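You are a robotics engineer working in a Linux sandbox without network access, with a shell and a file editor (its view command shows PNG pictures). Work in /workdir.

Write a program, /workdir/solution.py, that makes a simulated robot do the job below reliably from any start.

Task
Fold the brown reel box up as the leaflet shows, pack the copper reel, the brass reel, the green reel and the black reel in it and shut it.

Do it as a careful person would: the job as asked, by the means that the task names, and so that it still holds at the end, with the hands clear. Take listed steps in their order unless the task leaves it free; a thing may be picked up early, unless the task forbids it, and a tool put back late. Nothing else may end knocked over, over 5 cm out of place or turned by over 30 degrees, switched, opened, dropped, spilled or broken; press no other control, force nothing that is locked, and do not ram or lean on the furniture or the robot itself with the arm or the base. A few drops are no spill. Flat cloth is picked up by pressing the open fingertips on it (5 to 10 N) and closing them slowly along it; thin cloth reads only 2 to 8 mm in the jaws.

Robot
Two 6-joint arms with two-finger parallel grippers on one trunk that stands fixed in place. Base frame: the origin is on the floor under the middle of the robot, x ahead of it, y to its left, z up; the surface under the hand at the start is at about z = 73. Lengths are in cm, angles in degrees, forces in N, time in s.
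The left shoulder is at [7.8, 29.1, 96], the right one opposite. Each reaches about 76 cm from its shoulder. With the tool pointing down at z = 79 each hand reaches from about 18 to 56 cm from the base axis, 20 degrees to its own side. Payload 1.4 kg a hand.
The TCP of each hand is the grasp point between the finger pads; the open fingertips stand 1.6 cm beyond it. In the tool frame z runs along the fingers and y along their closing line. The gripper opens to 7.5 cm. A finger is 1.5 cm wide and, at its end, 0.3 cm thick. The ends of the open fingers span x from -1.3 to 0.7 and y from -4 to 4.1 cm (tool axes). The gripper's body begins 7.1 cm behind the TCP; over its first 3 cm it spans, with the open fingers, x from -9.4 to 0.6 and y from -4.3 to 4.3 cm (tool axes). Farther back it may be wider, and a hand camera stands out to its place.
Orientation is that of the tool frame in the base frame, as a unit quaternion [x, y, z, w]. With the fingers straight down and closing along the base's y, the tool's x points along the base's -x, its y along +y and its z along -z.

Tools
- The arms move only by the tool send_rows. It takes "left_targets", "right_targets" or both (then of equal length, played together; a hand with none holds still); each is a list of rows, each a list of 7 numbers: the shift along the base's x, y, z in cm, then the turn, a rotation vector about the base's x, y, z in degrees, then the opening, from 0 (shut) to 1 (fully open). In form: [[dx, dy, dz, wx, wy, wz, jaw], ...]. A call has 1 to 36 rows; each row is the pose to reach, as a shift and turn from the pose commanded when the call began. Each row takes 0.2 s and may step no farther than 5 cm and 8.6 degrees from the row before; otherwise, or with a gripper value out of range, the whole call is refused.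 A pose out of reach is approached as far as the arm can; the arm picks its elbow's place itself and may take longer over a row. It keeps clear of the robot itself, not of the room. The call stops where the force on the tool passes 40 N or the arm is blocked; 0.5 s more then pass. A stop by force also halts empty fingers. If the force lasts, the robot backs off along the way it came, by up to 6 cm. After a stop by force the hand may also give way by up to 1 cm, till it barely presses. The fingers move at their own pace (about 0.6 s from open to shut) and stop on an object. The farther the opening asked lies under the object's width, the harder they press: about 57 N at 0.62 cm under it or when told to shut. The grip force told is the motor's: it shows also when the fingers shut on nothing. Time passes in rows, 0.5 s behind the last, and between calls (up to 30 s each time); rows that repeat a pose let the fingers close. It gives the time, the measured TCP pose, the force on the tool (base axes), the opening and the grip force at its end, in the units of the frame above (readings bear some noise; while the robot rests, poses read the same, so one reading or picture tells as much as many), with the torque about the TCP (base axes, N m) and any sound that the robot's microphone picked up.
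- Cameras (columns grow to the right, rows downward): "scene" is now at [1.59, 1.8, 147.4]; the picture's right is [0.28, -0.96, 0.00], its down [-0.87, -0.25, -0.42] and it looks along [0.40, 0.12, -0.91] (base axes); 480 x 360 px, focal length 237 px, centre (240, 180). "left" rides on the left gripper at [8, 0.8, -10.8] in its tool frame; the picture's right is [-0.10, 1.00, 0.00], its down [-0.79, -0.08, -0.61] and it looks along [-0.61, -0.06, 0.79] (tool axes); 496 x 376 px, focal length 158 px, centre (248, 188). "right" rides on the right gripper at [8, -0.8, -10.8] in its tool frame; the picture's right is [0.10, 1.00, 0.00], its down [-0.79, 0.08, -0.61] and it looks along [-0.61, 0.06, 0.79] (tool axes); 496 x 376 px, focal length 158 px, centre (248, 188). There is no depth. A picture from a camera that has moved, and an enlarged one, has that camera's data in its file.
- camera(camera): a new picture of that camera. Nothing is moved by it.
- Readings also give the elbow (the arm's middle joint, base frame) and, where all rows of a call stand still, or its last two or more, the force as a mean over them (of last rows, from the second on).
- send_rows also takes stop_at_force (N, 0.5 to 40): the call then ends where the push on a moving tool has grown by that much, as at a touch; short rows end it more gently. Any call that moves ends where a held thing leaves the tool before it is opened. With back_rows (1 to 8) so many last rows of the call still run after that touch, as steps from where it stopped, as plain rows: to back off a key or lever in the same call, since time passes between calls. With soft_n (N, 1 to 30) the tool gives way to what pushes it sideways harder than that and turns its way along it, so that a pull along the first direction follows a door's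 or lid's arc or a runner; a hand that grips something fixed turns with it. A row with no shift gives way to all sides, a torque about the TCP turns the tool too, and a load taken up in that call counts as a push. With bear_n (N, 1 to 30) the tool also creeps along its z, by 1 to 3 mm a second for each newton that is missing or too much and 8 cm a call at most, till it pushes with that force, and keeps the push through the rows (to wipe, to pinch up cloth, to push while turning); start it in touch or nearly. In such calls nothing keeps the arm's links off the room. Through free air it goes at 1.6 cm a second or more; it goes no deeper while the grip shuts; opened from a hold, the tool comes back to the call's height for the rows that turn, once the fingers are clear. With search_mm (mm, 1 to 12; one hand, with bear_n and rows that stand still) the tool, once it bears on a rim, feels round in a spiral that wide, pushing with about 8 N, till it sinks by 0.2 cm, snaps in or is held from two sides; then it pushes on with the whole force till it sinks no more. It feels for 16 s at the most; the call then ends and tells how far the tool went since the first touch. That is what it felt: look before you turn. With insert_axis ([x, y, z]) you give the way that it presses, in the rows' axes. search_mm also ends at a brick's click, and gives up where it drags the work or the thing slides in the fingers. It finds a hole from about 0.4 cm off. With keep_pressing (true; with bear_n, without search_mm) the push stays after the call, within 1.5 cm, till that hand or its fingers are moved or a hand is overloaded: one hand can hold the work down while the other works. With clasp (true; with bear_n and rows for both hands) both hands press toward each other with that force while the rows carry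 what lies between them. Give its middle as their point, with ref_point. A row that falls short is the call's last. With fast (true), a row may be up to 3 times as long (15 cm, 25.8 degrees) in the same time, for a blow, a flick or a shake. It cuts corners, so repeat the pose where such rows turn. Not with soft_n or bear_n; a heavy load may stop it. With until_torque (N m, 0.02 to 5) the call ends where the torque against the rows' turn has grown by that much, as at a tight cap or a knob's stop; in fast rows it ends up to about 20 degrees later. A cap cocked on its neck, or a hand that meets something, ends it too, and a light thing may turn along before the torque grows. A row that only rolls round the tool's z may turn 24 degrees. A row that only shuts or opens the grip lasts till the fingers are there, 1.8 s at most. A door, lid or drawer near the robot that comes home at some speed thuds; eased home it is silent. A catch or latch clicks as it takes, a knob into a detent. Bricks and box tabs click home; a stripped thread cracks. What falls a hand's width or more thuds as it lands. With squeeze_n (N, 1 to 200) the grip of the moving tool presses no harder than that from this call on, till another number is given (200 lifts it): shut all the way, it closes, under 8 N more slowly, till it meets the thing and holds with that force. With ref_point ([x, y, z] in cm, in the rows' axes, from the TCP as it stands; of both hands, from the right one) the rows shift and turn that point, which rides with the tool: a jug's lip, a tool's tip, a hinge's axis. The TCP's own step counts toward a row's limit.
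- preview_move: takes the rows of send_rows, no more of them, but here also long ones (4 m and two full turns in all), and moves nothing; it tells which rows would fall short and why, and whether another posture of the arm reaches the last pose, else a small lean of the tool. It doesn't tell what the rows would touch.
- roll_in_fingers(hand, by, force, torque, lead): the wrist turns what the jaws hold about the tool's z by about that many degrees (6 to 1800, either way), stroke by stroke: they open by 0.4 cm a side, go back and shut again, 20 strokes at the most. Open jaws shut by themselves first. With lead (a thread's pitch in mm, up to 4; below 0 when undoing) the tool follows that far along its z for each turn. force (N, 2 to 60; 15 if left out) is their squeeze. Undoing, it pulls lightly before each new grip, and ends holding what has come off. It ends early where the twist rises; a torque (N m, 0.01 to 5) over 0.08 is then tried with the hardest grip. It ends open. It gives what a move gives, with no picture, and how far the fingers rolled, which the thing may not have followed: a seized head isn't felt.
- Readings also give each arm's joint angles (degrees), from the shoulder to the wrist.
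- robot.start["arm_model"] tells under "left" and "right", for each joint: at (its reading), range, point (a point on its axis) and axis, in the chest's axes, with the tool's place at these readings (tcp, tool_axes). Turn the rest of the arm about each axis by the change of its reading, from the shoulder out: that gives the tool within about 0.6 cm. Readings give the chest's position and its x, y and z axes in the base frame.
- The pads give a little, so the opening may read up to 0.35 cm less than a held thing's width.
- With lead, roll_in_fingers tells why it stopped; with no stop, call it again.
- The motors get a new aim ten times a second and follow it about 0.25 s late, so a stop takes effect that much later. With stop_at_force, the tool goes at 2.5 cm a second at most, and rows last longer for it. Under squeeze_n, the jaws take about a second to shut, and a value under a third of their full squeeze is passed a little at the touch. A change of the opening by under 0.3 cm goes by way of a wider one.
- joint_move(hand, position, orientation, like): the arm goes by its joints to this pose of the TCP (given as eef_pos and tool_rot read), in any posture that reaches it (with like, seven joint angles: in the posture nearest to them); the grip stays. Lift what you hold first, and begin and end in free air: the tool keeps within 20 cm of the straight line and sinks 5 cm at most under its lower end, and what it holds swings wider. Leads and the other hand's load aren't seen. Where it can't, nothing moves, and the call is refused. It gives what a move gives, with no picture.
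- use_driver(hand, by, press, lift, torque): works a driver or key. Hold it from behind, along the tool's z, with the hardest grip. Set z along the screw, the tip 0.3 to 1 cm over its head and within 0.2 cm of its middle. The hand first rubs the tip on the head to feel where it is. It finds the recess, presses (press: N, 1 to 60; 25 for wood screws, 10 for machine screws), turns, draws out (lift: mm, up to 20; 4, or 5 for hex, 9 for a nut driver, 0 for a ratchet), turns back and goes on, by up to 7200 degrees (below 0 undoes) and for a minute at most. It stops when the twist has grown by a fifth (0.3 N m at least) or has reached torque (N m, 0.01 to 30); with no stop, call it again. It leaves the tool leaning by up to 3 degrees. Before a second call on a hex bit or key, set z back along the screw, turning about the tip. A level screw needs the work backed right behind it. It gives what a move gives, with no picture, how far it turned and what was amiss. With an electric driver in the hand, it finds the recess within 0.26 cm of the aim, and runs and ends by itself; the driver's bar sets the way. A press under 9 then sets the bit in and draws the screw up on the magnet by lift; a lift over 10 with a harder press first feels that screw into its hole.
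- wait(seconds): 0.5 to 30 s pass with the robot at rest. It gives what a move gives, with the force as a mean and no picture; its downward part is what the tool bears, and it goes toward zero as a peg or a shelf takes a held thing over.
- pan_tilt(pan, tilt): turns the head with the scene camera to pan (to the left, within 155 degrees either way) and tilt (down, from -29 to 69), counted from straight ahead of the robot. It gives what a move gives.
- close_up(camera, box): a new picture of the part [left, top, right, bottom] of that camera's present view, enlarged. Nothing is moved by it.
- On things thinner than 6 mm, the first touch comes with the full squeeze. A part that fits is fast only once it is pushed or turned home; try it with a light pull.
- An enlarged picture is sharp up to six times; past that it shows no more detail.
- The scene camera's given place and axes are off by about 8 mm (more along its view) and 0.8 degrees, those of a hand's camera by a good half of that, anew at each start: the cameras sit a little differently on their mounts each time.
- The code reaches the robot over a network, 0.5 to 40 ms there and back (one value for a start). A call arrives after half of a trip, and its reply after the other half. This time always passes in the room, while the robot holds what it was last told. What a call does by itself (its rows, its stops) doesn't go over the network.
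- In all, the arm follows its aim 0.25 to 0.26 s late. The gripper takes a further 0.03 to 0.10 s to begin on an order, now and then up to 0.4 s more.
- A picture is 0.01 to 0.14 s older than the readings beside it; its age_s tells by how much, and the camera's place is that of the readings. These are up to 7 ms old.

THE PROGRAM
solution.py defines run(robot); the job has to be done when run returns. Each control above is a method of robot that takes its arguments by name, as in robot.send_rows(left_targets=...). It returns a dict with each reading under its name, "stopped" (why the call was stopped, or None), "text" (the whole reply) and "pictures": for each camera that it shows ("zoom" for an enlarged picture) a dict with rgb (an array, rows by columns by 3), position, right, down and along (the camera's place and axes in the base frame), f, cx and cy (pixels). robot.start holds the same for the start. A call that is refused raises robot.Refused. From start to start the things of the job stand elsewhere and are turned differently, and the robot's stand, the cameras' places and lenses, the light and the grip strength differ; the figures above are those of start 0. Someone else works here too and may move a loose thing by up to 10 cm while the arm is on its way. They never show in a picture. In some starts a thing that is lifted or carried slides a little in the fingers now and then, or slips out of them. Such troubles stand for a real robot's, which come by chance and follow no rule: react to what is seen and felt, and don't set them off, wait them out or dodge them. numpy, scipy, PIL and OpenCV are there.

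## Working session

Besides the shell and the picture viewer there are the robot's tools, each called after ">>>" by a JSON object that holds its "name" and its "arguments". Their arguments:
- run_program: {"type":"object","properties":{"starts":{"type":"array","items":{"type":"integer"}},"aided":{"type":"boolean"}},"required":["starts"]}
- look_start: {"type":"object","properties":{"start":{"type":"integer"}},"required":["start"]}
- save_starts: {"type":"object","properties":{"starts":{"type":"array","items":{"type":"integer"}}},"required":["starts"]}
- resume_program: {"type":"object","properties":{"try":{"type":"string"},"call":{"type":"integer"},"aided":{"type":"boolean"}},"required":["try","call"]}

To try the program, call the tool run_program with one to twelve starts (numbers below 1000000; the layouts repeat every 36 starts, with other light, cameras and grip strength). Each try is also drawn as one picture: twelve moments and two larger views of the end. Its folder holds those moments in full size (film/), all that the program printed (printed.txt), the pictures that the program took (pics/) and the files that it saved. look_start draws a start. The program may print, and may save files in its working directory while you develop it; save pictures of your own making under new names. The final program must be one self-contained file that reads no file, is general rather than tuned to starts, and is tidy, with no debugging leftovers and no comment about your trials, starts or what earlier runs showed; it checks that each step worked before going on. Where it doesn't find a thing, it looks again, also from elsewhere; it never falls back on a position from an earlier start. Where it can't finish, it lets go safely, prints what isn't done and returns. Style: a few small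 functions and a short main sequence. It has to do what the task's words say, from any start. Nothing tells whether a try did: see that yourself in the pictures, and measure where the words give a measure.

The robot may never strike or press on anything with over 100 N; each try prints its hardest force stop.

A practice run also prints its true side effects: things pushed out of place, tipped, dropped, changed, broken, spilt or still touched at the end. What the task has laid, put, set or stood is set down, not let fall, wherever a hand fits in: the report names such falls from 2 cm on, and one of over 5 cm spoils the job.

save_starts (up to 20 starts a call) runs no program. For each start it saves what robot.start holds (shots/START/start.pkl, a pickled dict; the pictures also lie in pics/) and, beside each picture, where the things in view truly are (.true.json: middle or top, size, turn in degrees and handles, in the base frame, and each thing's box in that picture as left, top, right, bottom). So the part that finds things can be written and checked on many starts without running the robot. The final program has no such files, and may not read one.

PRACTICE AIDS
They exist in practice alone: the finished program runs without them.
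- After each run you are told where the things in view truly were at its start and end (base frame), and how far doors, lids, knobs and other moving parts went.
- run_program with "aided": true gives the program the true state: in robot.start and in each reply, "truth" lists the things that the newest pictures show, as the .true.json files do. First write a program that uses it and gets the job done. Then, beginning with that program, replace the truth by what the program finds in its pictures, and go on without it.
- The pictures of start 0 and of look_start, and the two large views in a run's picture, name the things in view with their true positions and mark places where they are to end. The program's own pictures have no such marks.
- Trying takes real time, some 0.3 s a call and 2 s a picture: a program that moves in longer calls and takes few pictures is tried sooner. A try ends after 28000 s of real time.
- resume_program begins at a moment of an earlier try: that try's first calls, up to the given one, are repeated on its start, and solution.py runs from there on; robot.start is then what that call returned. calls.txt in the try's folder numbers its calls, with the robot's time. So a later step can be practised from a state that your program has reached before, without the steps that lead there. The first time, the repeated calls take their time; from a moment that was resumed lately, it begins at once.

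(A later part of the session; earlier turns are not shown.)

```bash
cd /workdir; cat src/10_core.py
```

```text
"""Folds the reel box from its flat blank, packs the four reels and shuts the lid.

Lengths are in cm, angles in degrees, forces in N. The box frame lies on the table under the middle
of the box's floor: u points to the lid, v to the left, z up. A hand is LEFT (+1) or RIGHT (-1).
"""
from contextlib import suppress
from functools import partial

import cv2
import numpy as np
from scipy.ndimage import map_coordinates
from scipy.spatial import ConvexHull
from scipy.spatial.transform import Rotation

LEFT, RIGHT = 1, -1
HANDS = {LEFT: "left", RIGHT: "right"}
TABLE = 73.0


class Missed(Exception):
    """A step did not work."""


def require(condition, trouble):
    if not condition:
        raise Missed(trouble)


# ---------------------------------------------------------------- geometry

def sin(angle):
    return np.sin(np.radians(angle))


def cos(angle):
    return np.cos(np.radians(angle))


def turn(x=0.0, y=0.0, z=0.0):
    return cv2.Rodrigues(np.radians([x, y, z], dtype=float))[0]


def rotvec(matrix):
    return Rotation.from_matrix(matrix).as_rotvec(degrees=True)


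def tool(yaw=0.0, ahead=0.0, left=0.0):
    """The tool pointing down, turned by yaw, its top leaning ahead and to the left."""
    return turn(-left, ahead) @ turn(z=yaw) @ np.diag([-1.0, 1.0, -1.0])


class Frame:
    """A place and a turn in the robot's base frame."""

    def __init__(self, origin, axes=np.eye(3)):
        self.origin, self.axes = np.array(origin, float), axes

    def __matmul__(self, inner):
        return Frame(self.point(inner.origin), self.axes @ inner.axes)

    def inverse(self):
        return Frame(self.local([0, 0, 0]), self.axes.T)

    def point(self, local):
        return self.origin + np.asarray(local, float) @ self.axes.T

    def local(self, point):
        return (np.asarray(point, float) - self.origin) @ self.axes

    def hinged(self, pivot, rotation):
        return Frame(self.point(pivot - rotation @ pivot), self.axes @ rotation)

    def key(self, tip, axes=tool(), gap=0.0, finger=0, push=(0, 0, 0), pace=4.5):
        """A waypoint for the tip of one finger (+1 or -1 along the tool's y, 0 for between both).

        push is the force that it exerts there, pace the way per row that leads there.
        """
        axes = self.axes @ axes
        top = -axes[:, 2]
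        lean = top[:2] * np.degrees(np.arccos(min(top[2], 1.0))) / max(np.hypot(*top[:2]), 1e-9)
        closing = turn(lean[1], -lean[0]) @ axes[:, 1]
        yaw = np.degrees(np.arctan2(-closing[0], closing[1]))
        return np.r_[self.point(tip), yaw, lean, gap, finger, self.axes @ push, pace]


def on_table(x, y, angle=0.0):
    return Frame([x, y, TABLE], turn(z=angle))


def heading(frame):
    return np.degrees(np.arctan2(frame.axes[1, 0], frame.axes[0, 0]))


def distance(shapes, points):
    """How far points, flat or in space, lie outside of all the convex shapes; below 0 inside one."""
    faces = (ConvexHull(np.asarray(shape)[:, :points.shape[-1]]).equations for shape in shapes)
    return np.min([(points @ face[:, :-1].T + face[:, -1]).max(-1) for face in faces], axis=0)


def block(xs, ys, zs):
    return [(x, y, z) for x in xs for y in ys for z in zs]


WORLD = on_table(0, 0)
TIP, TURN, GAP, FINGER, PUSH, PACE = slice(0, 3), slice(3, 6), 6, 7, slice(8, 11), 11


# ---------------------------------------------------------------- the arms

JOINTS = [0, 1, 3, 4, 5, 6]
STIFFNESS = np.array([80, 80, 80, 10, 10, 10.0])              # N m per radian
FRICTION_LAG = np.radians([0.36, 0.8, 0.56, 0.4, 0.72, 0.4])
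SAG = np.radians([0, 0.4, 2.9, 7, 4, 0])                      # per metre of the hand's lever
LEAST_ELBOW_BEND = np.radians(25)
HAND_CENTRE = np.array([-4.0, 0.0, -11.0])
FINGER_SHAPE = np.array(block((-0.8, 0.5), (0, 0.2), [1.6]) + block((-9.4, 0.5), (0, 2.8), [-5.5]))
HAND_PARTS = [block((-9.4, 0.7), (-6.5, 6.5), (-5.5, -9)), block((-8.5, -0.5), (-4, 4), (-9, -24)),
              block((7, 10), (-2, 2), (-9.8, -12.8)) + [(-1, 0, -11)]]
PLATE = np.array(block((-15, 15.7), (-50, 50), (TABLE, 86.8)))  # the robot's own mounting plate


class Arm:
    """One soft arm: its kinematics, and the command that brings it to a waypoint."""

    def __init__(self, name, start):
        model, chest = start["arm_model"][name], np.array(start["chest position"])
        self.name = name
        self.zero = np.radians(model["at"])[JOINTS]
        self.limits, self.offsets = np.radians(model["range"])[JOINTS].T, np.zeros(6)
        self.limits[0, 2] = LEAST_ELBOW_BEND
        self.points = np.array(model["point"])[JOINTS] + chest
        self.axes = np.array(model["axis"])[JOINTS]
        self.tcp = Frame(model["tcp"] + chest, turn(*rotvec(np.array(model["tool_axes"]).T)))
        self.home = self.solve(Frame([42, self.points[0, 1], 80], tool()), self.joints(start))
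        self.calibrate(np.zeros(6), np.zeros(3))
        self.restart(start, start[name + "_gripper_width"])

    def joints(self, reading):
        return np.radians(reading[self.name + "_joint angles"])[JOINTS]

    def restart(self, reading, gap):
        """Takes the measured pose as the commanded one."""
        self.command = Frame(reading[self.name + "_eef_pos"],
                             Rotation.from_quat(reading[self.name + "_tool_rot"]).as_matrix())
        self.q, self.drag = self.joints(reading), np.zeros(6)
        true = self.true_pose(self.q)
        self.key = Frame(true.point([-0.15, 0, 1.6])).key([0, 0, 0], true.axes, gap)

    def chain(self, q):
        """The tool's frame, and the axis and place of each joint."""
        link, axes, points = Frame([0, 0, 0]), [], []
        for axis, point, angle in zip(self.axes, self.points, np.degrees(q - self.zero)):
            axes.append(link.axes @ axis)
            points.append(link.point(point))
            link = link.hinged(point, turn(*axis * angle))
        return link @ self.tcp, axes, points

    def forward(self, q):
        """The tool's frame and its Jacobian (metres)."""
        pose, axes, points = self.chain(q)
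        return pose, np.vstack([np.cross(axes, pose.origin - points).T / 100, np.transpose(axes)])

    def solve(self, goal, q):
        """The joint angles for a pose. Where a joint is at its end, the tool's turn gives way and its place is kept."""
        low, high = self.limits + self.offsets + [[0.04], [-0.04]]
        for _ in range(30):
            pose, jacobian = self.forward(q)
            miss = np.r_[(goal.origin - pose.origin) / 100, np.radians(rotvec(goal.axes @ pose.axes.T)) / 30]
            jacobian[3:] /= 30
            for _ in range(3):
                step = np.linalg.solve(jacobian.T @ jacobian + 1e-6 * np.eye(6), jacobian.T @ miss)
                jacobian[:, (q <= low) & (step < 0) | (q >= high) & (step > 0)] = 0
            if abs(step).max() < 3e-4:
                break
            q = np.clip(q + step * min(1, 0.4 / abs(step).max()), low, high)
        return q

    def error(self, q):
        """How far the joints truly stand from their readings."""
        pose, jacobian = self.forward(q)
        weight = np.r_[0, 0, -1, np.cross(pose.axes @ HAND_CENTRE, [0, 0, -1]) / 100]
        return self.offsets + SAG * (jacobian.T @ weight)

    def calibrate(self, offsets, shift):
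        """Sets the joints' offsets; in front of the shoulder the tool lies only by the shift from its reading."""
        self.offsets = np.radians(offsets)
        self.shift = shift + self.chain(self.home)[0].origin - self.chain(self.home + self.error(self.home))[0].origin

    def true_pose(self, q):
        return Frame(self.shift) @ self.chain(q + self.error(q))[0]

    def solids(self, reading):
        """Convex shapes round the fingers, the hand and the forearm."""
        q, gap = self.joints(reading), reading[self.name + "_gripper_width"]
        pose, points = self.true_pose(q), self.chain(q)[2] + self.shift
        fingers, cube = [(FINGER_SHAPE + [0, gap / 2, 0]) * [1, side, 1] for side in (1, -1)], block(*[(-4.5, 4.5)] * 3)
        return [*map(pose.point, fingers + HAND_PARTS), *(np.r_[points[n] + cube, points[n + 1] + cube] for n in (2, 3))]

    def aim(self, key):
        """The command under which the fingertip reaches the waypoint and pushes as asked, leaning clear of the plate."""
        axes = tool(*key[TURN])
        for _ in range(6):
            lever = axes @ [-0.15, key[FINGER] * key[GAP] / 2, 1.6]
            q = self.solve(Frame(key[TIP] - lever - self.shift, axes), self.q)
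            drag = np.clip(self.drag + (q - self.q) / np.radians(0.4), -1, 1)
            torque = self.forward(q)[1].T @ np.r_[key[PUSH], np.cross(lever, key[PUSH]) / 100]
            lead = torque / STIFFNESS + FRICTION_LAG * drag - self.error(q)
            command = self.chain(np.clip(q + lead, self.limits[0] + 0.02, self.limits[1] - 0.02))[0]
            clearance = distance([PLATE], command.point(np.vstack(HAND_PARTS))).min()
            if clearance > 0.5:
                break
            axes = turn(y=4 * (0.6 - clearance)) @ axes
        self.q, self.drag = q, drag
        return command

    def reaches(self, pose):
        q = self.solve(pose, self.solve(blend(self.chain(self.home)[0], pose, 0.5), self.home))
        spare = min(*(q - self.limits[0]), *(self.limits[1] - q))
        return np.linalg.norm(self.chain(q)[0].origin - pose.origin) < 0.1 and spare > 0.12

    def rows(self, steps):
        """The commanded poses and openings as rows for the robot."""
        begin, self.command = self.command, steps[-1][0]
        return [np.r_[pose.origin - begin.origin, rotvec(pose.axes @ begin.axes.T), np.clip(gap / 7.5, 0, 1)].tolist()
                for pose, gap in steps]


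def rows_between(a, b):
    """How many rows the way from one waypoint to the next takes."""
    way = np.linalg.norm(b[TIP] - a[TIP]) + abs(b[FINGER] * b[GAP] - a[FINGER] * a[GAP]) / 4
    swing = np.linalg.norm(rotvec(tool(*b[TURN]) @ tool(*a[TURN]).T))
    load = np.linalg.norm(b[PUSH] - a[PUSH])
    return int(np.ceil(max(way / b[PACE], max(swing, abs(b[3] - a[3])) / min(7.5, 4 * b[PACE]), load / 6, 1) - 1e-6))


def pieces(a, b):
    """Into how many rows a step of the command has to be cut."""
    return int(max(np.linalg.norm(b.origin - a.origin) / 4.9, np.linalg.norm(rotvec(b.axes @ a.axes.T)) / 8.5)) + 1


def blend(a, b, share):
    return Frame(a.origin + (b.origin - a.origin) * share, turn(*rotvec(b.axes @ a.axes.T) * share) @ a.axes)


def parked(hand, aside=30):
    return WORLD.key([29, aside * hand, 18], gap=7.5)


class Hands:
    """Moves both arms through waypoints."""

    def __init__(self, robot):
        self.robot, self.reading = robot, robot.start
        self.arms = {hand: Arm(name, robot.start) for hand, name in HANDS.items()}
        self.adrift, self.clicks = set(), 0

    def note(self, reading):
        self.reading = reading
        self.clicks += sum(line.count("click") for line in reading["text"].splitlines() if line.startswith("heard"))

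    def grips(self, hand):
        return self.reading[HANDS[hand] + "_finger_force"] > 3

    def width(self, hand):
        return self.reading[HANDS[hand] + "_gripper_width"]

    def holds(self, hand, thickness):
        return thickness * 0.8 - 0.15 < self.width(hand) < thickness + 0.3

    def tip(self, hand):
        """Where the fingertip of the hand's last waypoint has got to."""
        arm = self.arms[hand]
        return arm.true_pose(arm.joints(self.reading)).point([-0.15, arm.key[FINGER] * self.width(hand) / 2, 1.6])

    def off_track(self, hand):
        """How far the hand is from both its command and its waypoint."""
        arm = self.arms[hand]
        return min(np.linalg.norm([arm.command.origin - self.reading[arm.name + "_eef_pos"], arm.key[TIP] - self.tip(hand)], axis=1))

    def commands(self, paths):
        """Row by row, the commanded pose and opening of each hand."""
        arms = {hand: self.arms[hand] for hand in paths}
        last = {hand: arm.command for hand, arm in arms.items()}
        for index in range(max(map(len, paths.values()))):
            goals = {hand: path[min(index, len(path) - 1)] for hand, path in paths.items()}
            count = max(rows_between(arms[hand].key, goals[hand]) for hand in arms)
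            for share in np.arange(1, count + 1) / count:
                keys = {hand: arm.key + (goals[hand] - arm.key) * share for hand, arm in arms.items()}
                aims = {hand: arm.aim(keys[hand]) for hand, arm in arms.items()}
                cuts = max(pieces(last[hand], aims[hand]) for hand in arms)
                for cut in range(1, cuts + 1):
                    yield {hand: (blend(last[hand], aims[hand], cut / cuts), keys[hand][GAP]) for hand in arms}
                last = aims
            for hand, arm in arms.items():
                arm.key = goals[hand]

    def move_both(self, paths, **options):
        """Plays the waypoints of one or both hands together."""
        steps = list(self.commands(paths))
        for first in range(0, len(steps), 36):
            part = steps[first:first + 36]
            targets = {HANDS[hand] + "_targets": self.arms[hand].rows([step[hand] for step in part]) for hand in paths}
            try:
                self.note(self.robot.send_rows(**targets, **options))
                trouble = self.reading["stopped"] or self.shortfall(paths)
            except self.robot.Refused as refusal:
                trouble = str(refusal)
            if trouble:
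                for hand in HANDS:
                    self.settle(hand)
                raise Missed(trouble)
            for hand in self.adrift & set(paths):
                self.anchor(hand)

    def shortfall(self, moved):
        """The trouble, if a hand has been kept far from its goal."""
        for hand in moved:
            if HANDS[hand] + " hand out of reach" in self.reading["text"]:
                self.adrift.add(hand)
                if self.off_track(hand) > 2.5:
                    return f"the {HANDS[hand]} hand does not get there"

    def move(self, hand, *path, **options):
        return self.move_both({hand: path}, **options)

    def anchor(self, hand):
        """Sets the commanded pose anew, as stops and releases shift it unseen; if that is refused, after the next move."""
        arm = self.arms[hand]
        self.adrift.add(hand)
        with suppress(self.robot.Refused):
            self.note(self.robot.joint_move(
                hand=arm.name, position=arm.command.origin.tolist(), like=self.reading[arm.name + "_joint angles"],
                orientation=Rotation.from_matrix(arm.command.axes).as_quat().tolist()))
            self.adrift.remove(hand)

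    def settle(self, hand):
        """Lets the hand rest where it has got to."""
        arm = self.arms[hand]
        arm.restart(self.reading, 0 if self.grips(hand) else self.width(hand))
        self.anchor(hand)

    def wait(self, seconds):
        self.note(self.robot.wait(seconds=seconds))

    def eased(self, hand, gap=None, back=0.0, rise=0.0):
        """The hand's last waypoint without its push, drawn back along the fingers and raised."""
        key = self.arms[hand].key.copy()
        key[TIP] += np.array([0, 0, rise]) - back * tool(*key[TURN])[:, 2]
        key[PUSH], key[PACE] = 0, 3
        key[GAP] = key[GAP] if gap is None else gap
        return key

    def let_go(self, hand, gap, back):
        """Opens the jaws and draws the hand back along its fingers."""
        self.move(hand, self.eased(hand), *[self.eased(hand, gap)] * 2, self.eased(hand, gap, back), squeeze_n=200)
        self.anchor(hand)

    def withdraw(self, aside=30, which=HANDS):
        """The hands let go, back out and go to their sides."""
        paths = {}
        for hand in which:
            if self.arms[hand].key[GAP] < self.width(hand) - 0.08 and self.grips(hand):
                self.let_go(hand, self.width(hand) + 2, 6)
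            way = np.clip(TABLE + 17 - self.arms[hand].key[2], 0, 9) / 2
            paths[hand] = [self.eased(hand), self.eased(hand, back=way), self.eased(hand, back=way, rise=way), parked(hand, aside)]
        self.move_both(paths, squeeze_n=200)
        for hand in which:
            if self.off_track(hand) > 1.2:
                self.anchor(hand)

    def retreat(self):
        """Withdraws one hand after the other, even if the way out is stopped at first."""
        for hand in [*HANDS] * 2:
            with suppress(Missed):
                self.withdraw(which=[hand])
```

```bash
cd /workdir; cat src/40_place.py; cat src/60_main.py
```

```text
# ---------------------------------------------------------------- the reels

HAND_POINTS = np.vstack([(np.linspace(FINGER_SHAPE[:4], FINGER_SHAPE[4:], 8).reshape(-1, 3) + [0, 3.6, 0]) * [1, side, 1]
                         for side in (1, -1)] + HAND_PARTS)
PLACES = {"copper": (-2.3, -4.2), "brass": (2.6, 4.2), "green": (2.6, -1.9), "black": (-2.3, 1.9)}
PACKING_LEAN, HANDY = 22, 54  # the lean with which reels go into the box, and how far ahead the hands reach with it


def on_reel(spot, yaw, lean, height=0.0, gap=0.0, pace=4.5):
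    """The fingers on a reel, with the hand leaning toward its camera."""
    return on_table(*spot, yaw).key([lean / 70 - 0.3, 0, 0.8 + lean / 150 + height], tool(0, -lean), gap, pace=pace)


def grip_at(hands, hand, spot, lean, obstacles):
    """The yaw and the lean with which the hand reaches a reel at the spot and keeps clear of the obstacles, or None."""
    for yaw in sorted(-hand * np.arange(150, -46, -15), key=abs):
        key = on_reel(spot, yaw, lean)
        pose = Frame(key[TIP], tool(*key[TURN])) @ Frame([0, 0, -1.6])
        if distance([PLATE, *obstacles], pose.point(HAND_POINTS)).min() > 0.8 and all(
                hands.arms[hand].reaches(Frame([0, 0, height]) @ pose) for height in (6, 0)):
            return yaw, lean


def obstacles_for(eyes, name):
    ring = np.vstack([np.insert(RING * REEL_RADIUS, 2, height, axis=1) for height in (0, REEL_HEIGHT)])
    return [on_table(*spot).point(ring) for other, spot in eyes.reels.items() if other != name] + [
        solid for solid in box_solids(eyes.box, eyes.folds) if solid[:, 2].max() > TABLE + 1]


def find_reel(hands, eyes, name):
    """Looks for a reel from the head, then from the hands. Gives the hand on its side."""
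    eyes.survey()
    for x, y in ((32, 32), (34, 16), (50, 16), (52, 32)):
        if name not in eyes.reels:
            hands.move_both({hand: [WORLD.key([x, y * hand, 20], tool(0, 25 - x), 7.5)] for hand in HANDS})
            seen = sorted(reel for hand in HANDS for reel in eyes.look(hand).reels(SURVEY))
            eyes.reels.update({other: spot for _, other, spot in seen if other == name})
    require(name in eyes.reels, f"the {name} reel is not to be seen")
    return LEFT if eyes.reels[name][1] > (eyes.box @ MIDDLE).origin[1] else RIGHT


def pick_reel(hands, eyes, hand, name, grip):
    """Goes over the reel, looks whether it still lies there, and takes it."""
    spot = eyes.reels[name]
    hands.move(hand, on_reel([spot[0], hand * max(spot[1] * hand, 24)], *grip, 9, 7.2), on_reel(spot, *grip, 6, 7.2))
    seen = [(np.linalg.norm(place - spot), place) for _, other, place in eyes.look(hand).reels(spot + RING * 11)
            if other == name or np.linalg.norm(place - spot) < 1.5]
    moved, place = min(seen, default=(0, spot))
    require(moved < 1.5, "the reel has been moved")
    spot = (spot + place) / 2
    hands.move(hand, on_reel(spot, *grip, 2.5, 7.2), *[on_reel(spot, *grip, 0, gap, 0.8) for gap in (7.2, 7.2, 5.5, 4.5, 0, 0)],
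               on_reel(spot, *grip, 3.2, pace=1.5), squeeze_n=200)
    require(hands.holds(hand, 2 * REEL_RADIUS), "the reel is not in the jaws")


def put_reel(hands, hand, spot, grip, floor):
    """Lowers the reel till it stands, and lets go."""
    hands.move(hand, on_reel(spot, *grip, floor + 2.5, pace=2), on_reel(spot, *grip, floor - 0.2, pace=0.7))
    require(hands.holds(hand, 2 * REEL_RADIUS), "the reel has slipped")
    hands.move(hand, *[on_reel(spot, *grip, floor + height, 2 * REEL_RADIUS + 0.7, 1.5) for height in (0, 0, 0, 0, 7)])
    hands.anchor(hand)


def set_aside(hands, eyes, name, zone, farthest):
    """Puts a reel on a bare spot nearby that lies outside of the zone and no farther ahead than given."""
    hand, spots = find_reel(hands, eyes, name), grid((20, 76), (-46, 44), 0.5)
    obstacles, off_box = obstacles_for(eyes, name), distance(box_solids(eyes.box, eyes.folds), spots)
    room = np.minimum(eyes.table.bare(spots, (off_box > 1) & (off_box < 8)), distance(zone, spots)) - REEL_RADIUS
    free = (room > 0.8) & (spots[..., 0] > 26) & (spots[..., 0] < farthest) & (spots[..., 1] * hand > 0)
    cost = np.linalg.norm(spots - eyes.reels[name], axis=-1) - 8 * np.minimum(room, 2.5) + 15 * (spots[..., 0] > HANDY)
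    for lean in (PACKING_LEAN, 35, 48, 0, -20):
        grip = grip_at(hands, hand, eyes.reels[name], lean, obstacles)
        for goal in spots[free][cost[free].argsort()][:600:30] if grip else ():
            release = grip_at(hands, hand, goal, lean, obstacles)
            if release:
                pick_reel(hands, eyes, hand, name, grip)
                hands.move(hand, on_reel(goal, *release, 3.2, pace=3))
                return put_reel(hands, hand, goal, release, 0)
    raise Missed(f"the {name} reel is out of reach, or there is no room for it")


def in_box(eyes, name):
    return name in eyes.reels and distance(box_solids(eyes.box, eyes.folds)[:1], eyes.reels[name]) < -1.5


def carry_in(hands, eyes, hand, name, grip):
    """Takes a reel to its place in the box, low over the table for most of the way."""
    pick_reel(hands, eyes, hand, name, grip)
    u, v, _ = eyes.box.local([*eyes.reels[name], TABLE])
    out, beside, place = eyes.box.point([(u, hand * max(v * hand, 17), 0), (0, 18 * hand, 0), (*PLACES[name], 0)])[:, :2]
    level = heading(eyes.box), PACKING_LEAN
    hands.move(hand, on_reel(out, *grip, 3.2, pace=3), on_reel(beside, *level, 3.5, pace=3),
               on_reel(beside + (place - beside) / 5, *level, 7, pace=2), on_reel(place, *level, 7, pace=3))
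    put_reel(hands, hand, place, level, CARD)


def pack_reel(hands, eyes, name):
    """Goes on till the reel is seen in the box; one that lies awkwardly is first put where it is handy."""
    for _ in range(4):
        hand, box = find_reel(hands, eyes, name), eyes.locate()
        if in_box(eyes, name):
            return
        grip = grip_at(hands, hand, eyes.reels[name], PACKING_LEAN, obstacles_for(eyes, name))
        if grip:
            carry_in(hands, eyes, hand, name, grip)
        else:
            set_aside(hands, eyes, name, box.point(ELBOW_ROOM), HANDY)
    raise Missed("the reel is not to be seen in the box")


# ---------------------------------------------------------------- the working place

ELBOW_ROOM = np.array([block((-12, 25), (-16, 16), [0]), block((15, 21), (-18.5, 18.5), [0])])


def slide_way(box, goal, share):
    return blend(box @ MIDDLE, goal @ MIDDLE, share) @ MIDDLE.inverse()


def slide_box(hands, box, goal, apart):
    """Both hands press their fingertips on the card and slide it to the goal; what they trail by is made up."""
    across = turn(z=-heading(slide_way(box, goal, 0.5))) @ [0, apart, 0]

    def at(hand, share, height, down=0.0, pull=0.0, pace=4.5):
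        spot, later = (slide_way(box, goal, share + more).point(across * hand + [0, 0, height]) for more in (0, 0.01))
        push = pull * (later - spot) / np.linalg.norm(later - spot) - [0, 0, down]
        return Frame(spot).key([0, 0, 0], tool(0, min(34 - spot[0], 0), (20 - apart) * hand), push=push, pace=pace)

    hands.move_both({hand: [at(hand, 0, 8), at(hand, 0, 1.3), at(hand, 0, CARD, 3, pace=0.35), at(hand, 0, CARD, 9),
                            *[at(hand, share, CARD, 9, 4.5, 1.5) for share in np.linspace(0, 1, 5)]] for hand in HANDS})
    for _ in range(2):
        trail = {hand: at(hand, 1, CARD)[:2] - hands.tip(hand)[:2] for hand in HANDS}
        hands.move_both({hand: [arm.key + np.pad(trail[hand], (0, 10))] for hand, arm in hands.arms.items()})
    hands.move_both({hand: [at(hand, 1, CARD, 6), at(hand, 1, CARD), at(hand, 1, 8)] for hand in HANDS})


def place_box(hands, eyes, slack=0):
    """Brings the box straight before the robot, where both hands reach it; reels in its way are set aside first."""
    goal = on_table(33.5, np.clip((eyes.locate() @ MIDDLE).origin[1], -4.5, 4))
    for _ in range(12):
        box = eyes.box
        zone = [*goal.point(ELBOW_ROOM)] + [solid for share in np.linspace(0.1, 1, 19)
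                                            for solid in box_solids(slide_way(box, goal, share), eyes.folds)]
        in_the_way = [name for name, spot in eyes.reels.items() if distance(zone, spot) < REEL_RADIUS + 0.5 - 2 * slack]
        if in_the_way:
            set_aside(hands, eyes, in_the_way[0], zone, 70)
            eyes.survey()
        elif all(abs(np.r_[heading(box), box.origin - goal.origin]) / (1 + slack / 2) < [5, 0.7, 1.7, 1]):
            return box
        else:
            eyes.box = slide_way(box, goal, min(1, 45 / abs(heading(box))))
            slide_box(hands, box, eyes.box, 5 if any(eyes.folds.values()) else 11.7)
            hands.withdraw()
        eyes.locate()
    raise Missed("the box does not slide into place")


# ---------------------------------------------------------------- the job

STEPS = [("find the blank", measure),
         *[(f"fold the {name} side up", partial(fold_side, hand=hand)) for hand, name in HANDS.items()],
         *[(f"fold the {name} ears in", partial(fold_ears, hand=hand)) for hand, name in HANDS.items()],
         ("fold the front wall over the ears", fold_front),
         ("lock the front wall's tabs", lock_front),
         ("raise the back wall and fold the flap", fold_flap),
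         *[(f"fold the {name} wing", partial(fold_wing, hand=hand)) for hand, name in HANDS.items()],
         ("stand the lid up", stand_lid),
         *[(f"pack the {name} reel", partial(pack_reel, name=name)) for name in PLACES],
         ("shut the lid", shut_lid)]


def attempt(hands, eyes, what, step):
    """Tries a step a few times; after each miss both hands let go. Tells whether it worked."""
    for _ in range(5):
        try:
            step(hands, eyes)
            return True
        except Missed as trouble:
            print(f"Could not {what}: {trouble}.")
            hands.retreat()
    return False


def run(robot):
    hands = Hands(robot)
    eyes = Eyes(hands)
    for index, (what, step) in enumerate(STEPS):
        if not attempt(hands, eyes, what, step):
            print("Not done:", "; ".join(what for what, _ in STEPS[index:]))
            return
    print("The box is folded, packed and shut.")
```

```bash
cd /workdir; cat src/20_blank.py; cat src/50_fold.py
```

```text
# ---------------------------------------------------------------- the blank

CARD, DOUBLE_WALL = 0.3, 0.9
SIDE, EAR, WALL = 9.15, 6.32, 5.1
FRONT, TOP, INNER, FRONT_EDGE = -6.67, -11.78, -12.45, -17.3
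BACK, LID, FLAP, FLAP_EDGE, WING = 6.64, 11.76, 24.05, 28.45, 8.7
MIDDLE = Frame([(FRONT_EDGE + FLAP_EDGE) / 2, 0, 0])


def strip(near, far, half, far_half=None):
    return [(near, -half), (near, half), (far, far_half or half), (far, -(far_half or half))]


def make_panels():
    """Each panel's parent, a point on its crease, the crease's axis and its outline in the flat blank."""
    panels = {"floor": (None, (BACK, 0), (0, 1), strip(FRONT, BACK, SIDE)),
              "front": ("floor", (FRONT, 0), (0, 1), strip(FRONT, TOP, 9.2)),
              "top": ("front", (TOP, 0), (0, 1), strip(TOP, INNER, 8.8)),
              "inner": ("top", (INNER, 0), (0, 1), strip(INNER, FRONT_EDGE, 8.8, 8.5)),
              "back": ("floor", (BACK, 0), (0, -1), strip(BACK, LID, SIDE)),
              "lid": ("back", (LID, 0), (0, -1), strip(LID, FLAP, WING)),
              "flap": ("lid", (FLAP, 0), (0, -1), strip(FLAP, FLAP_EDGE, 8.2, 7))}
    side = np.array([(-EAR, SIDE), (EAR, SIDE), (EAR, SIDE + WALL), (-EAR, SIDE + WALL)])
    ear = np.array([(EAR, 9.5), (EAR, 14), (10.3, 14), (12.25, 12.97), (12.25, 9.5)])
    wing = np.array([(23.5, WING), (12.45, WING), (12.65, 9.6), (13.15, 10.3), (13.95, 11.05), (15.5, 12.1),
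                     (17.3, 12.97), (21.8, 12.97)])
    for hand in HANDS:
        panels["side", hand] = ("floor", (0, SIDE * hand), (hand, 0), side * [1, hand])
        panels["wing", hand] = ("lid", (LID, WING * hand), (hand, 0), wing * [1, hand])
        for end in (-1, 1):
            panels["ear", hand, end] = (("side", hand), (EAR * end, 0), (0, -end), ear * [end, hand])
    return panels


PANELS = make_panels()


def panel_frame(box, name, folds):
    """The frame that carries the flat blank's coordinates along with a panel."""
    parent, pivot, axis, _ = PANELS[name]
    base = panel_frame(box, parent, folds) if parent else box
    return base.hinged(np.r_[pivot, CARD / 2], turn(*np.multiply(axis, folds.get(name, 0))))


def box_solids(box, folds):
    return [panel_frame(box, name, folds).point([(*corner, z) for corner in outline for z in (0, CARD)])
            for name, (*_, outline) in PANELS.items()]


# ---------------------------------------------------------------- the sides and their ears

def pin(box, hand, u, v, force):
    """Waypoints that set the shut fingertips on the card and hold it down."""
    at = partial(box.key, axes=tool(0, 0, 25 * hand))
    return [at([u, v * hand, 8]), at([u, v * hand, 1.3]), at([u, v * hand, CARD], push=(0, 0, -3), pace=0.35),
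            at([u, v * hand, CARD], push=(0, -hand * force / 7, -force))]


def start_side(hands, box, hand):
    """Lifts a side off the table: one fingertip stands on the floor, the other pad takes the edge up.

    Tells whether the edge has stayed on the pad.
    """
    def standing(height, lean, gap, force, pace=1):
        return box.key([-1, 11.3 * hand, height], tool(0, 0, lean * hand), gap, 0, (0, 0, -force), pace)

    def rocking(lean, gap, force):
        return box.key([-1, 8.35 * hand, CARD], tool(0, 0, lean * hand), gap, -hand, (0, 0, -force), 1)

    hands.move_both({-hand: [hands.eased(-hand), parked(-hand)], hand: [
        standing(8, 3, 7.4, 0, 4.5), standing(1.2, 3, 7.4, 0, 4.5), standing(0.15, 3.5, 7.4, 3, 0.35)]})
    hands.move(hand, standing(0.15, 3.5, 7.4, 18), standing(0.15, 3.5, 6.9, 18), standing(0.15, 3.2, 6.4, 19),
               standing(0.15, 2.6, 6, 20), *[standing(0.15, 2, 5.6, 20)] * 2, squeeze_n=15)
    hands.move(hand, rocking(-3, 5.2, 20), rocking(-12, 4.8, 20), rocking(-24, 4.3, 19))
    pinched = hands.width(hand) > 4.65
    hands.move(hand, rocking(-14, 4.3, 2))
    hands.move(hand, rocking(-12, 7, 0), standing(4, 0, 7.4, 0, 3), squeeze_n=200)
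    hands.anchor(hand)
    return pinched


def raise_side(hands, box, hand):
    """Slips the shut fingers under the lifted side and folds it well past upright."""
    def at(out, height, inward=0.0, up=0.0, pace=1.2):
        return box.key([-1, (SIDE + out) * hand, height], tool(0, -5, 12 * hand), push=(0, -inward * hand, up), pace=pace)

    def arc(angle, force, radius=3.9):
        return at(radius * cos(angle) + 0.5 * sin(angle), 0.15 + radius * sin(angle), force * sin(angle), force * cos(angle))

    hands.move_both({hand: [at(6.5, 4, pace=4), at(6.5, 1.2, pace=4), at(6.5, 0.25)], -hand: pin(box, -hand, -2.5, 3.5, 14)})
    hands.move(hand, at(5.2, 0.25, 3), at(4.9, 0.6, 7), at(4.2, 1.8, 6, 2), arc(60, 4), arc(90, 4), arc(115, 4),
               arc(140, 5), arc(150, 10, 4.3))
    hands.wait(5)
    hands.move(hand, arc(140, 3), arc(100, 0), at(3, 5, pace=3))


def fold_side(hands, eyes, hand):
    side, box = ("side", hand), place_box(hands, eyes)
    for _ in range(3 * (eyes.folds[side] < 20)):
        lifted = start_side(hands, box, hand)
        box = eyes.locate({side: 8})
        if lifted:
            break
    raise_side(hands, box, hand)
    hands.withdraw()
    eyes.locate(*[{side: angle, ("ear", hand, -1): -angle / 8, ("ear", hand, 1): -angle / 8} for angle in (82, 50, 5)])
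    require(eyes.folds[side] > 76, "the side does not stand")


def roll_ear(hands, box, hand, end):
    """Grips the ear at the front (-1) or back (+1) end of a side and rolls it well past square."""
    most, dwell = (153, 5) if end > 0 else (142, 1.5)

    def at(angle, gap, height=2.8):
        bearing = -hand * (angle if end > 0 else 180 - angle)
        axes = turn(z=np.clip(bearing, -most, most)) @ tool(0, -31 * (end < 0))
        side = box @ Frame([EAR * end, SIDE * hand, 0.15], turn(x=-2 * hand))
        return side.key([3.4 * cos(bearing), 3.4 * sin(bearing), height], axes, gap, pace=3)

    hands.move(hand, at(-10, 4.2, 7), at(-10, 4.2), at(5 - 5 * end, 2), *[at(15 - 15 * end, 0)] * 2)
    hands.move(hand, *[at(angle, 0) for angle in np.linspace(45, most, 5)])
    require(hands.holds(hand, CARD), "the ear is not in the jaws")
    hands.wait(dwell)
    hands.move(hand, at(most - 5, 1), at(130, 1.6), at(108, 2.5, 4), at(95, 3, 7))


def fold_ears(hands, eyes, hand):
    if eyes.folds["side", hand] < 76 and eyes.folds["ear", hand, -1] < 60:
        fold_side(hands, eyes, hand)
    hands.move(-hand, *pin(place_box(hands, eyes, 1), -hand, 13, 7.5, 9))
    for end in (-1, 1):
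        if eyes.folds["ear", hand, end] < 60:
            roll_ear(hands, eyes.locate(), hand, end)
            eyes.folds["ear", hand, end] = 82
    hands.withdraw()


# ---------------------------------------------------------------- the front wall

def on_side(box, tip=0, gap=0, height=2.4, down=0, back=0, lean=8):
    """The left hand's grip on the left side of the tray, which is tipped back by so much."""
    side = panel_frame(box, ("side", LEFT), {"floor": tip, ("side", LEFT): -lean})
    return side.key([3.2, SIDE, height], tool(0, -22), gap, push=(-back, 0, -down) @ side.axes, pace=3)


def at_front(box, u, height, ahead=0.0, up=0.0, gap=0.0, lean=-10, tip=0, pace=1.5):
    """The tip of the right hand's farther finger at the front wall."""
    floor = panel_frame(box, "floor", {"floor": tip})
    return floor.key([u, -3, height], turn(y=-tip) @ tool(90, lean, -28.5 - min(height, 8)), gap, -1, (ahead, 0, up), pace)


def on_front(box, hand, height=1.5, gap=0.0, down=0.0):
    """A hand's grip on the finished front wall."""
    return box.key([-6.3, 3 * hand, height], tool(-90 * hand, 0, 30 * hand), gap, push=(0, 0, -down))


def tip_tray(hands, box):
    """The left hand grips the left side and tips the tray back, so that the front comes off the table."""
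    hands.move_both({LEFT: [on_side(box, 0, 4, 8), on_side(box, 0, 4), *[on_side(box)] * 3],
                     RIGHT: [box.key([-9, -20, 16], tool(90, 0, -20))]})
    require(hands.holds(LEFT, CARD), "the side is not in the jaws")
    hands.move(LEFT, *[on_side(box, tip, down=3) for tip in (10, 25, 45)])


def lift_front(hands, box):
    """The right hand gets behind the front wall and keeps it up while the tray comes down again."""
    def behind(angle, tip):
        return at_front(box, FRONT - 8.8 * cos(angle) - 0.5, 0.15 + 8.8 * sin(angle), 2.5 * sin(angle), 2.5 * cos(angle), tip=tip)

    hands.move(RIGHT, box.key([-12.5, -12, 20], tool(90, -10, -20)), at_front(box, -13, 20, pace=4), at_front(box, -12.5, 15, pace=3))
    hands.move_both({LEFT: [*[on_side(box, tip, down=5, back=2) for tip in (45, 45, 30, 15, 0)],
                            on_side(box, -1.5, down=11, back=1.5, lean=0)],
                     RIGHT: [behind(15, 45), behind(35, 45), behind(55, 30), behind(70, 15), behind(82, 0)]})


def roll_front(hands, box):
    """The right hand strokes the inner wall over the ears and down, its nearer finger staying outside."""
    at = partial(at_front, box)
    hands.move(RIGHT, at(-5.8, 8, 6, -1.5), at(-4.6, 7.3, 6, -4, 5.5), at(-3.8, 5.5, 4, -9, 6.3), at(-3.8, 4, 1, -11, 5.8, -3),
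               at(-4.5, 2.2, 0, -9, 4.5, 0), at(-5.3, 1.7, 0, -7, 2.5, 0), *[at(-6.3, 1.5, 0, -3, 0, 0)] * 3)
    hands.move(LEFT, on_side(box, lean=0))
    hands.let_go(LEFT, 2.5, 6)
    hands.withdraw(which=[LEFT])


def lock_front(hands, eyes):
    """One hand keeps the double wall together while the other presses on its top, till both tabs have clicked home."""
    def at(height, down=0.0, pace=4.5):
        return box.key([-6.2, -(5.2 + height / 4) * hand, height], tool(25 * hand, 10, -25 * hand), push=(0, 0, -down), pace=pace)

    for hand in (RIGHT, RIGHT, LEFT, LEFT):
        hold_front(hands, eyes, hand, 34)
        hands.move(hand, *[hands.eased(hand)] * 3, squeeze_n=10)
        box = eyes.locate()
        hands.move(-hand, at(9), at(6.6), at(5.5, 3, 0.4), at(5.4, 15))
        if hands.clicks < 2:
            hands.move(-hand, at(5.4, 27))
        hands.move(hand, *[hands.eased(hand)] * 2, squeeze_n=200)
        hands.move(-hand, at(5.5), at(9))
        if hands.clicks >= 2:
            return
    raise Missed("the tabs have not clicked")


def fold_front(hands, eyes):
    tip_tray(hands, place_box(hands, eyes, 1))
    box = eyes.box
    eyes.locate(*[{"floor": tip, "back": tip} for tip in (42, 20, 0)])
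    tip = eyes.folds["floor"]
    eyes.box, eyes.folds["floor"], eyes.folds["back"] = box, 0, 12
    require(tip > 33, "the tray has not tipped")
    lift_front(hands, box)
    eyes.locate(*[{"front": angle, "inner": angle / 6, ("side", LEFT): 89} for angle in (77, 30, 0)])
    raised = eyes.folds["front"]
    eyes.folds.update(front=0.6 * raised, inner=0)
    require(raised > 60, "the front wall has not come up")
    roll_front(hands, eyes.box)
    eyes.folds.update({name: 90 for name in PANELS if name in ("front", "top", "inner") or name[0] in ("side", "ear")})
    require(hands.holds(RIGHT, DOUBLE_WALL), "the inner wall is not down")


# ---------------------------------------------------------------- the back wall and the lid's panels

def hold_front(hands, eyes, hand, x):
    """The hand takes the front wall, unless it holds it, and slides the box to that distance from the robot."""
    if not hands.holds(hand, DOUBLE_WALL):
        hands.withdraw()
        at = partial(on_front, eyes.locate(), hand)
        hands.move(hand, at(9, 5), at(gap=5), at(gap=2), at(), at())
    hands.move(hand, on_front(on_table(x, np.clip(eyes.box.origin[1], -4.5, 4)), hand, down=2))
    require(hands.holds(hand, DOUBLE_WALL), "the front wall is not in the jaws")
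    return eyes.locate()


def raise_back(hands, eyes, hand, edge):
    """The shut fingers get under the lid's edge and lift it round till the back wall has taken its crease."""
    def at(angle, v, force=0.0, pace=2.0):
        tip = box.local(panel_frame(box, "lid", {"back": min(angle, 90), "lid": max(angle - 90, 0)}).point([19.5, v * hand, -0.4]))
        push = force * np.array([-sin(angle), -hand * max(cos(angle), 0) / 2, cos(angle)])
        return box.key(tip, tool(0, 0, 54 * hand), push=push, pace=pace)

    box, v = hold_front(hands, eyes, -hand, 31), edge - 2.5
    hands.move(hand, at(40, edge + 4, pace=4), at(7, edge + 2, pace=4), at(7, v),
               *[at(angle, v, 3) for angle in np.linspace(20, 105, 6)])
    hands.wait(2)
    hands.move(hand, at(90, v, pace=3), at(52, v, pace=3), at(52, edge + 3, pace=3))
    eyes.locate({"back": 42}, {"back": 10})
    require(eyes.folds["back"] > 28, "the back wall has not come up")
    eyes.folds["back"] = np.clip(eyes.folds["back"], 41, 43)  # the lid now faces the camera, which hardly shows its angle


def at_crease(box, hand, name, folds):
    """Gives waypoints on the flap or a wing, by how far the lid is still raised and the panel folded."""
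    hinge, outward, slant = ([FLAP, 4 * hand, 0.15], 0, 42) if name == "flap" else ([18.4, WING * hand, 0.15], 90, 30)

    def at(raised, fold, gap, roll=None, radius=2.8, finger=0, force=0.0, down=0.0, pace=3.0):
        lid = panel_frame(box, "lid", {part: folds[part] * raised for part in ("back", "lid")})
        axes = turn(y=90 - (fold if roll is None else roll)) @ tool(-90 * hand, 0, slant * hand)
        push = (-force * sin(fold), 0, force * cos(fold) - down)
        crease = lid @ Frame(hinge, turn(z=outward * hand))
        return crease.key([radius * cos(fold), 0, radius * sin(fold)], axes, gap, finger * hand, push, pace)

    return at


def grip_panel(hands, hand, at, fold):
    """The lower finger gets under the panel without touching the table, and the jaws shut."""
    roll = max(fold, 46)
    under = at(1, fold - 4, 5.5, roll, 2.2)
    under[2] = max(under[2], TABLE + 3)
    hands.move(hand, at(1, max(fold, 30), 6, roll + 6, 7, pace=4.5), under, *[at(1, fold + 6, 2.5, roll, 2.5)] * 2, *[at(1, roll, 0)] * 2)
    require(hands.holds(hand, CARD), "the panel is not in the jaws")


def fold_flap(hands, eyes):
    """Rolls the flap only just past square: its spring has to hold the lid shut."""
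    raise_back(hands, eyes, LEFT, 13)
    at = at_crease(eyes.box, LEFT, "flap", eyes.folds)
    grip_panel(hands, LEFT, at, eyes.folds["flap"])
    hands.move(LEFT, at(0.7, 70, 0), at(0.5, 90, 0), *[at(0.4, 102, 0, down=0.5)] * 2)
    require(hands.holds(LEFT, CARD), "the flap has slipped")
    hands.move(LEFT, at(0.45, 80, 0), at(0.5, 65, 3, 75), at(0.5, 70, 5, 80, 10, pace=4))
    eyes.folds.update(back=22, flap=50)


def fold_wing(hands, eyes, hand):
    """Grips a wing, lays the lid on the table, rolls the wing over and presses it flat; the lid gives way sideways meanwhile."""
    def pressing(fold, gap, roll, force):
        return at(0, fold, gap, roll, 3.2, 1, force) - np.pad([0, hand], (0, 10))

    at = at_crease(hold_front(hands, eyes, -hand, 31), hand, "wing", eyes.folds)
    grip_panel(hands, hand, at, eyes.folds["wing", hand])
    hands.move(hand, at(0.6, 70, 0), at(0.25, 100, 0, down=1), at(0, 122, 0, down=2))
    hands.move(hand, pressing(130, 1, 114, 7), pressing(155, 2.5, 105, 8), pressing(168, 3, 96, 12))
    hands.wait(2.5)
    hands.move(hand, pressing(155, 4, 95, 3), pressing(115, 6, 95, 1), at(0, 110, 6, 100, 14, 1, pace=4), parked(hand))
    eyes.locate(*[{("wing", hand): angle} for angle in (90, 55, 10)])
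    require(eyes.folds["wing", hand] > 82, "the wing does not stand")


def stand_lid(hands, eyes):
    """Raises the back wall again and moves the box to where the reels can be put in."""
    raise_back(hands, eyes, RIGHT, 8.8)
    hands.move(RIGHT, parked(RIGHT))
    hold_front(hands, eyes, LEFT, 36)
    hands.withdraw()


# ---------------------------------------------------------------- shutting the lid

def turn_box(hands, box, goal):
    """The left hand takes the front wall and slides the box round to the goal."""
    def at(place, height=2.9, gap=0.0, down=0.0):
        return place.key([-6.3, 1, height], tool(-90), gap, push=(0, 0, -down))

    hands.move(LEFT, at(box, 20, 5), at(box, 9, 5), at(box, gap=4), at(box, gap=2), *[at(box)] * 2)
    require(hands.holds(LEFT, DOUBLE_WALL), "the front wall is not in the jaws")
    hands.move(LEFT, *[at(blend(box, goal, share), down=2) for share in np.linspace(0, 1, 5)], at(goal))
    hands.let_go(LEFT, 3.5, 6)


def from_behind(box, u, height, ahead=0.0, down=0.0, pace=2.0):
    """Both tips of the open left hand, which leans back over the lid."""
    return box.key([u, 0, height], tool(180, 48), 7.4, push=(-ahead, 0, -down), pace=pace)


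def before_front(box, u, height, ahead=0.0, down=0.0, gap=0.0, lean=45, pace=3.0):
    """The tip of the right hand's inner finger at the front of the box."""
    return box.key([u, 0, height], tool(-90, -lean), gap, 1, (ahead, 0, -down), pace)


def lower_lid(hands, box, creased):
    """The right hand stands against the front wall; the left one brings the lid over.

    A lid that is creased already is pushed low down, so that its wings come over the ears.
    """
    at = partial(from_behind, box)
    hands.move(LEFT, hands.eased(LEFT, rise=3), box.key([2, 0, 20], tool(-120, 10), 7.4), box.key([20, 0, 20], tool(180, 35), 7.4))
    hands.move_both({RIGHT: [before_front(box, -8.5, 9), before_front(box, -8.5, 3.5), before_front(box, -6.9, 3.5)],
                     LEFT: [at(23, 17, pace=4), at(22, 11, pace=4)]})
    over = [at(13, 7.3), at(5, 7.3, 3, 0, 1.5)] if creased else [at(15.5, 13.2, 1.5), at(8, 14.5, 2), at(3.3, 12, 2.5, 1.2, 1.5)]
    hands.move(LEFT, *over, at(1.7, 9, 1.5, 3.2, 1.2))


def tuck_flap(hands, box):
    """One right fingertip takes over the lid, the other one folds the flap behind the front wall; the left hand backs the box."""
    def at(u, *way, **how):
        return before_front(box, u + deeper, *way, **how)

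    deeper = 0.0
    hands.move(RIGHT, at(-11, 4.5), at(-10, 14.5, lean=35), at(-2, 14.5, gap=5, lean=10), at(-2, 10.6, 0, 2, 5, 5, pace=1))
    hands.move(LEFT, *[from_behind(box, *spot, pace=3) for spot in ((3, 9.3), (8.7, 7), (8.7, 3.8), (7.5, 3.8))])
    hands.move_both({RIGHT: [at(-1.9, 10.8, 4, 2.5, 3.5, 38, pace=1)], LEFT: [from_behind(box, 7.5, 3.8, 1.5)]})
    for span in (9.1, 8.6, 8.1):
        deeper += box.local(hands.tip(LEFT))[0] - box.local(hands.tip(RIGHT))[0] - span
        hands.move(RIGHT, at(-1.9, 10.8, 4, 2.5, 3.5, 38, pace=0.5), at(-2.6, 7.7, 4.5, 3, 3.5, 39, pace=0.5))
        if box.local(hands.tip(RIGHT))[2] < 8.25:
            break
        hands.move(RIGHT, at(-1.9, 10.8, 4, 2.5, 3.5, 38, pace=1))
    deeper /= 2
    hands.move_both({RIGHT: [at(-3.3, 7.1, 0, 4, 4.2, 15, pace=1.5), at(-3.4, 5.2, 0, 8, 4.7, 2, pace=1)],
                     LEFT: [from_behind(box, 7.5, 3.8)]})
    hands.wait(6)


def shut_lid(hands, eyes):
    """Turns the box's hinge to the left, so that each hand has an end of it, and shuts the lid."""
    def lid_angle():
        eyes.survey()
        eyes.locate({}, *[{"back": back, "lid": lid, "flap": max(lid, 50)} for back, lid in ((48, 42), (85, 50), (89, 92))])
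        return eyes.folds["back"] + eyes.folds["lid"]

    if lid_angle() < 110:
        goal = on_table(36, -2, 98)
        turn_box(hands, eyes.box, goal)
        eyes.box = goal
        eyes.locate()
    lower_lid(hands, eyes.box, eyes.folds["lid"] > 25)
    tuck_flap(hands, eyes.box)
    require(lid_angle() > 172 and not any(in_box(eyes, name) for name in PLACES), "the lid stands open")
```

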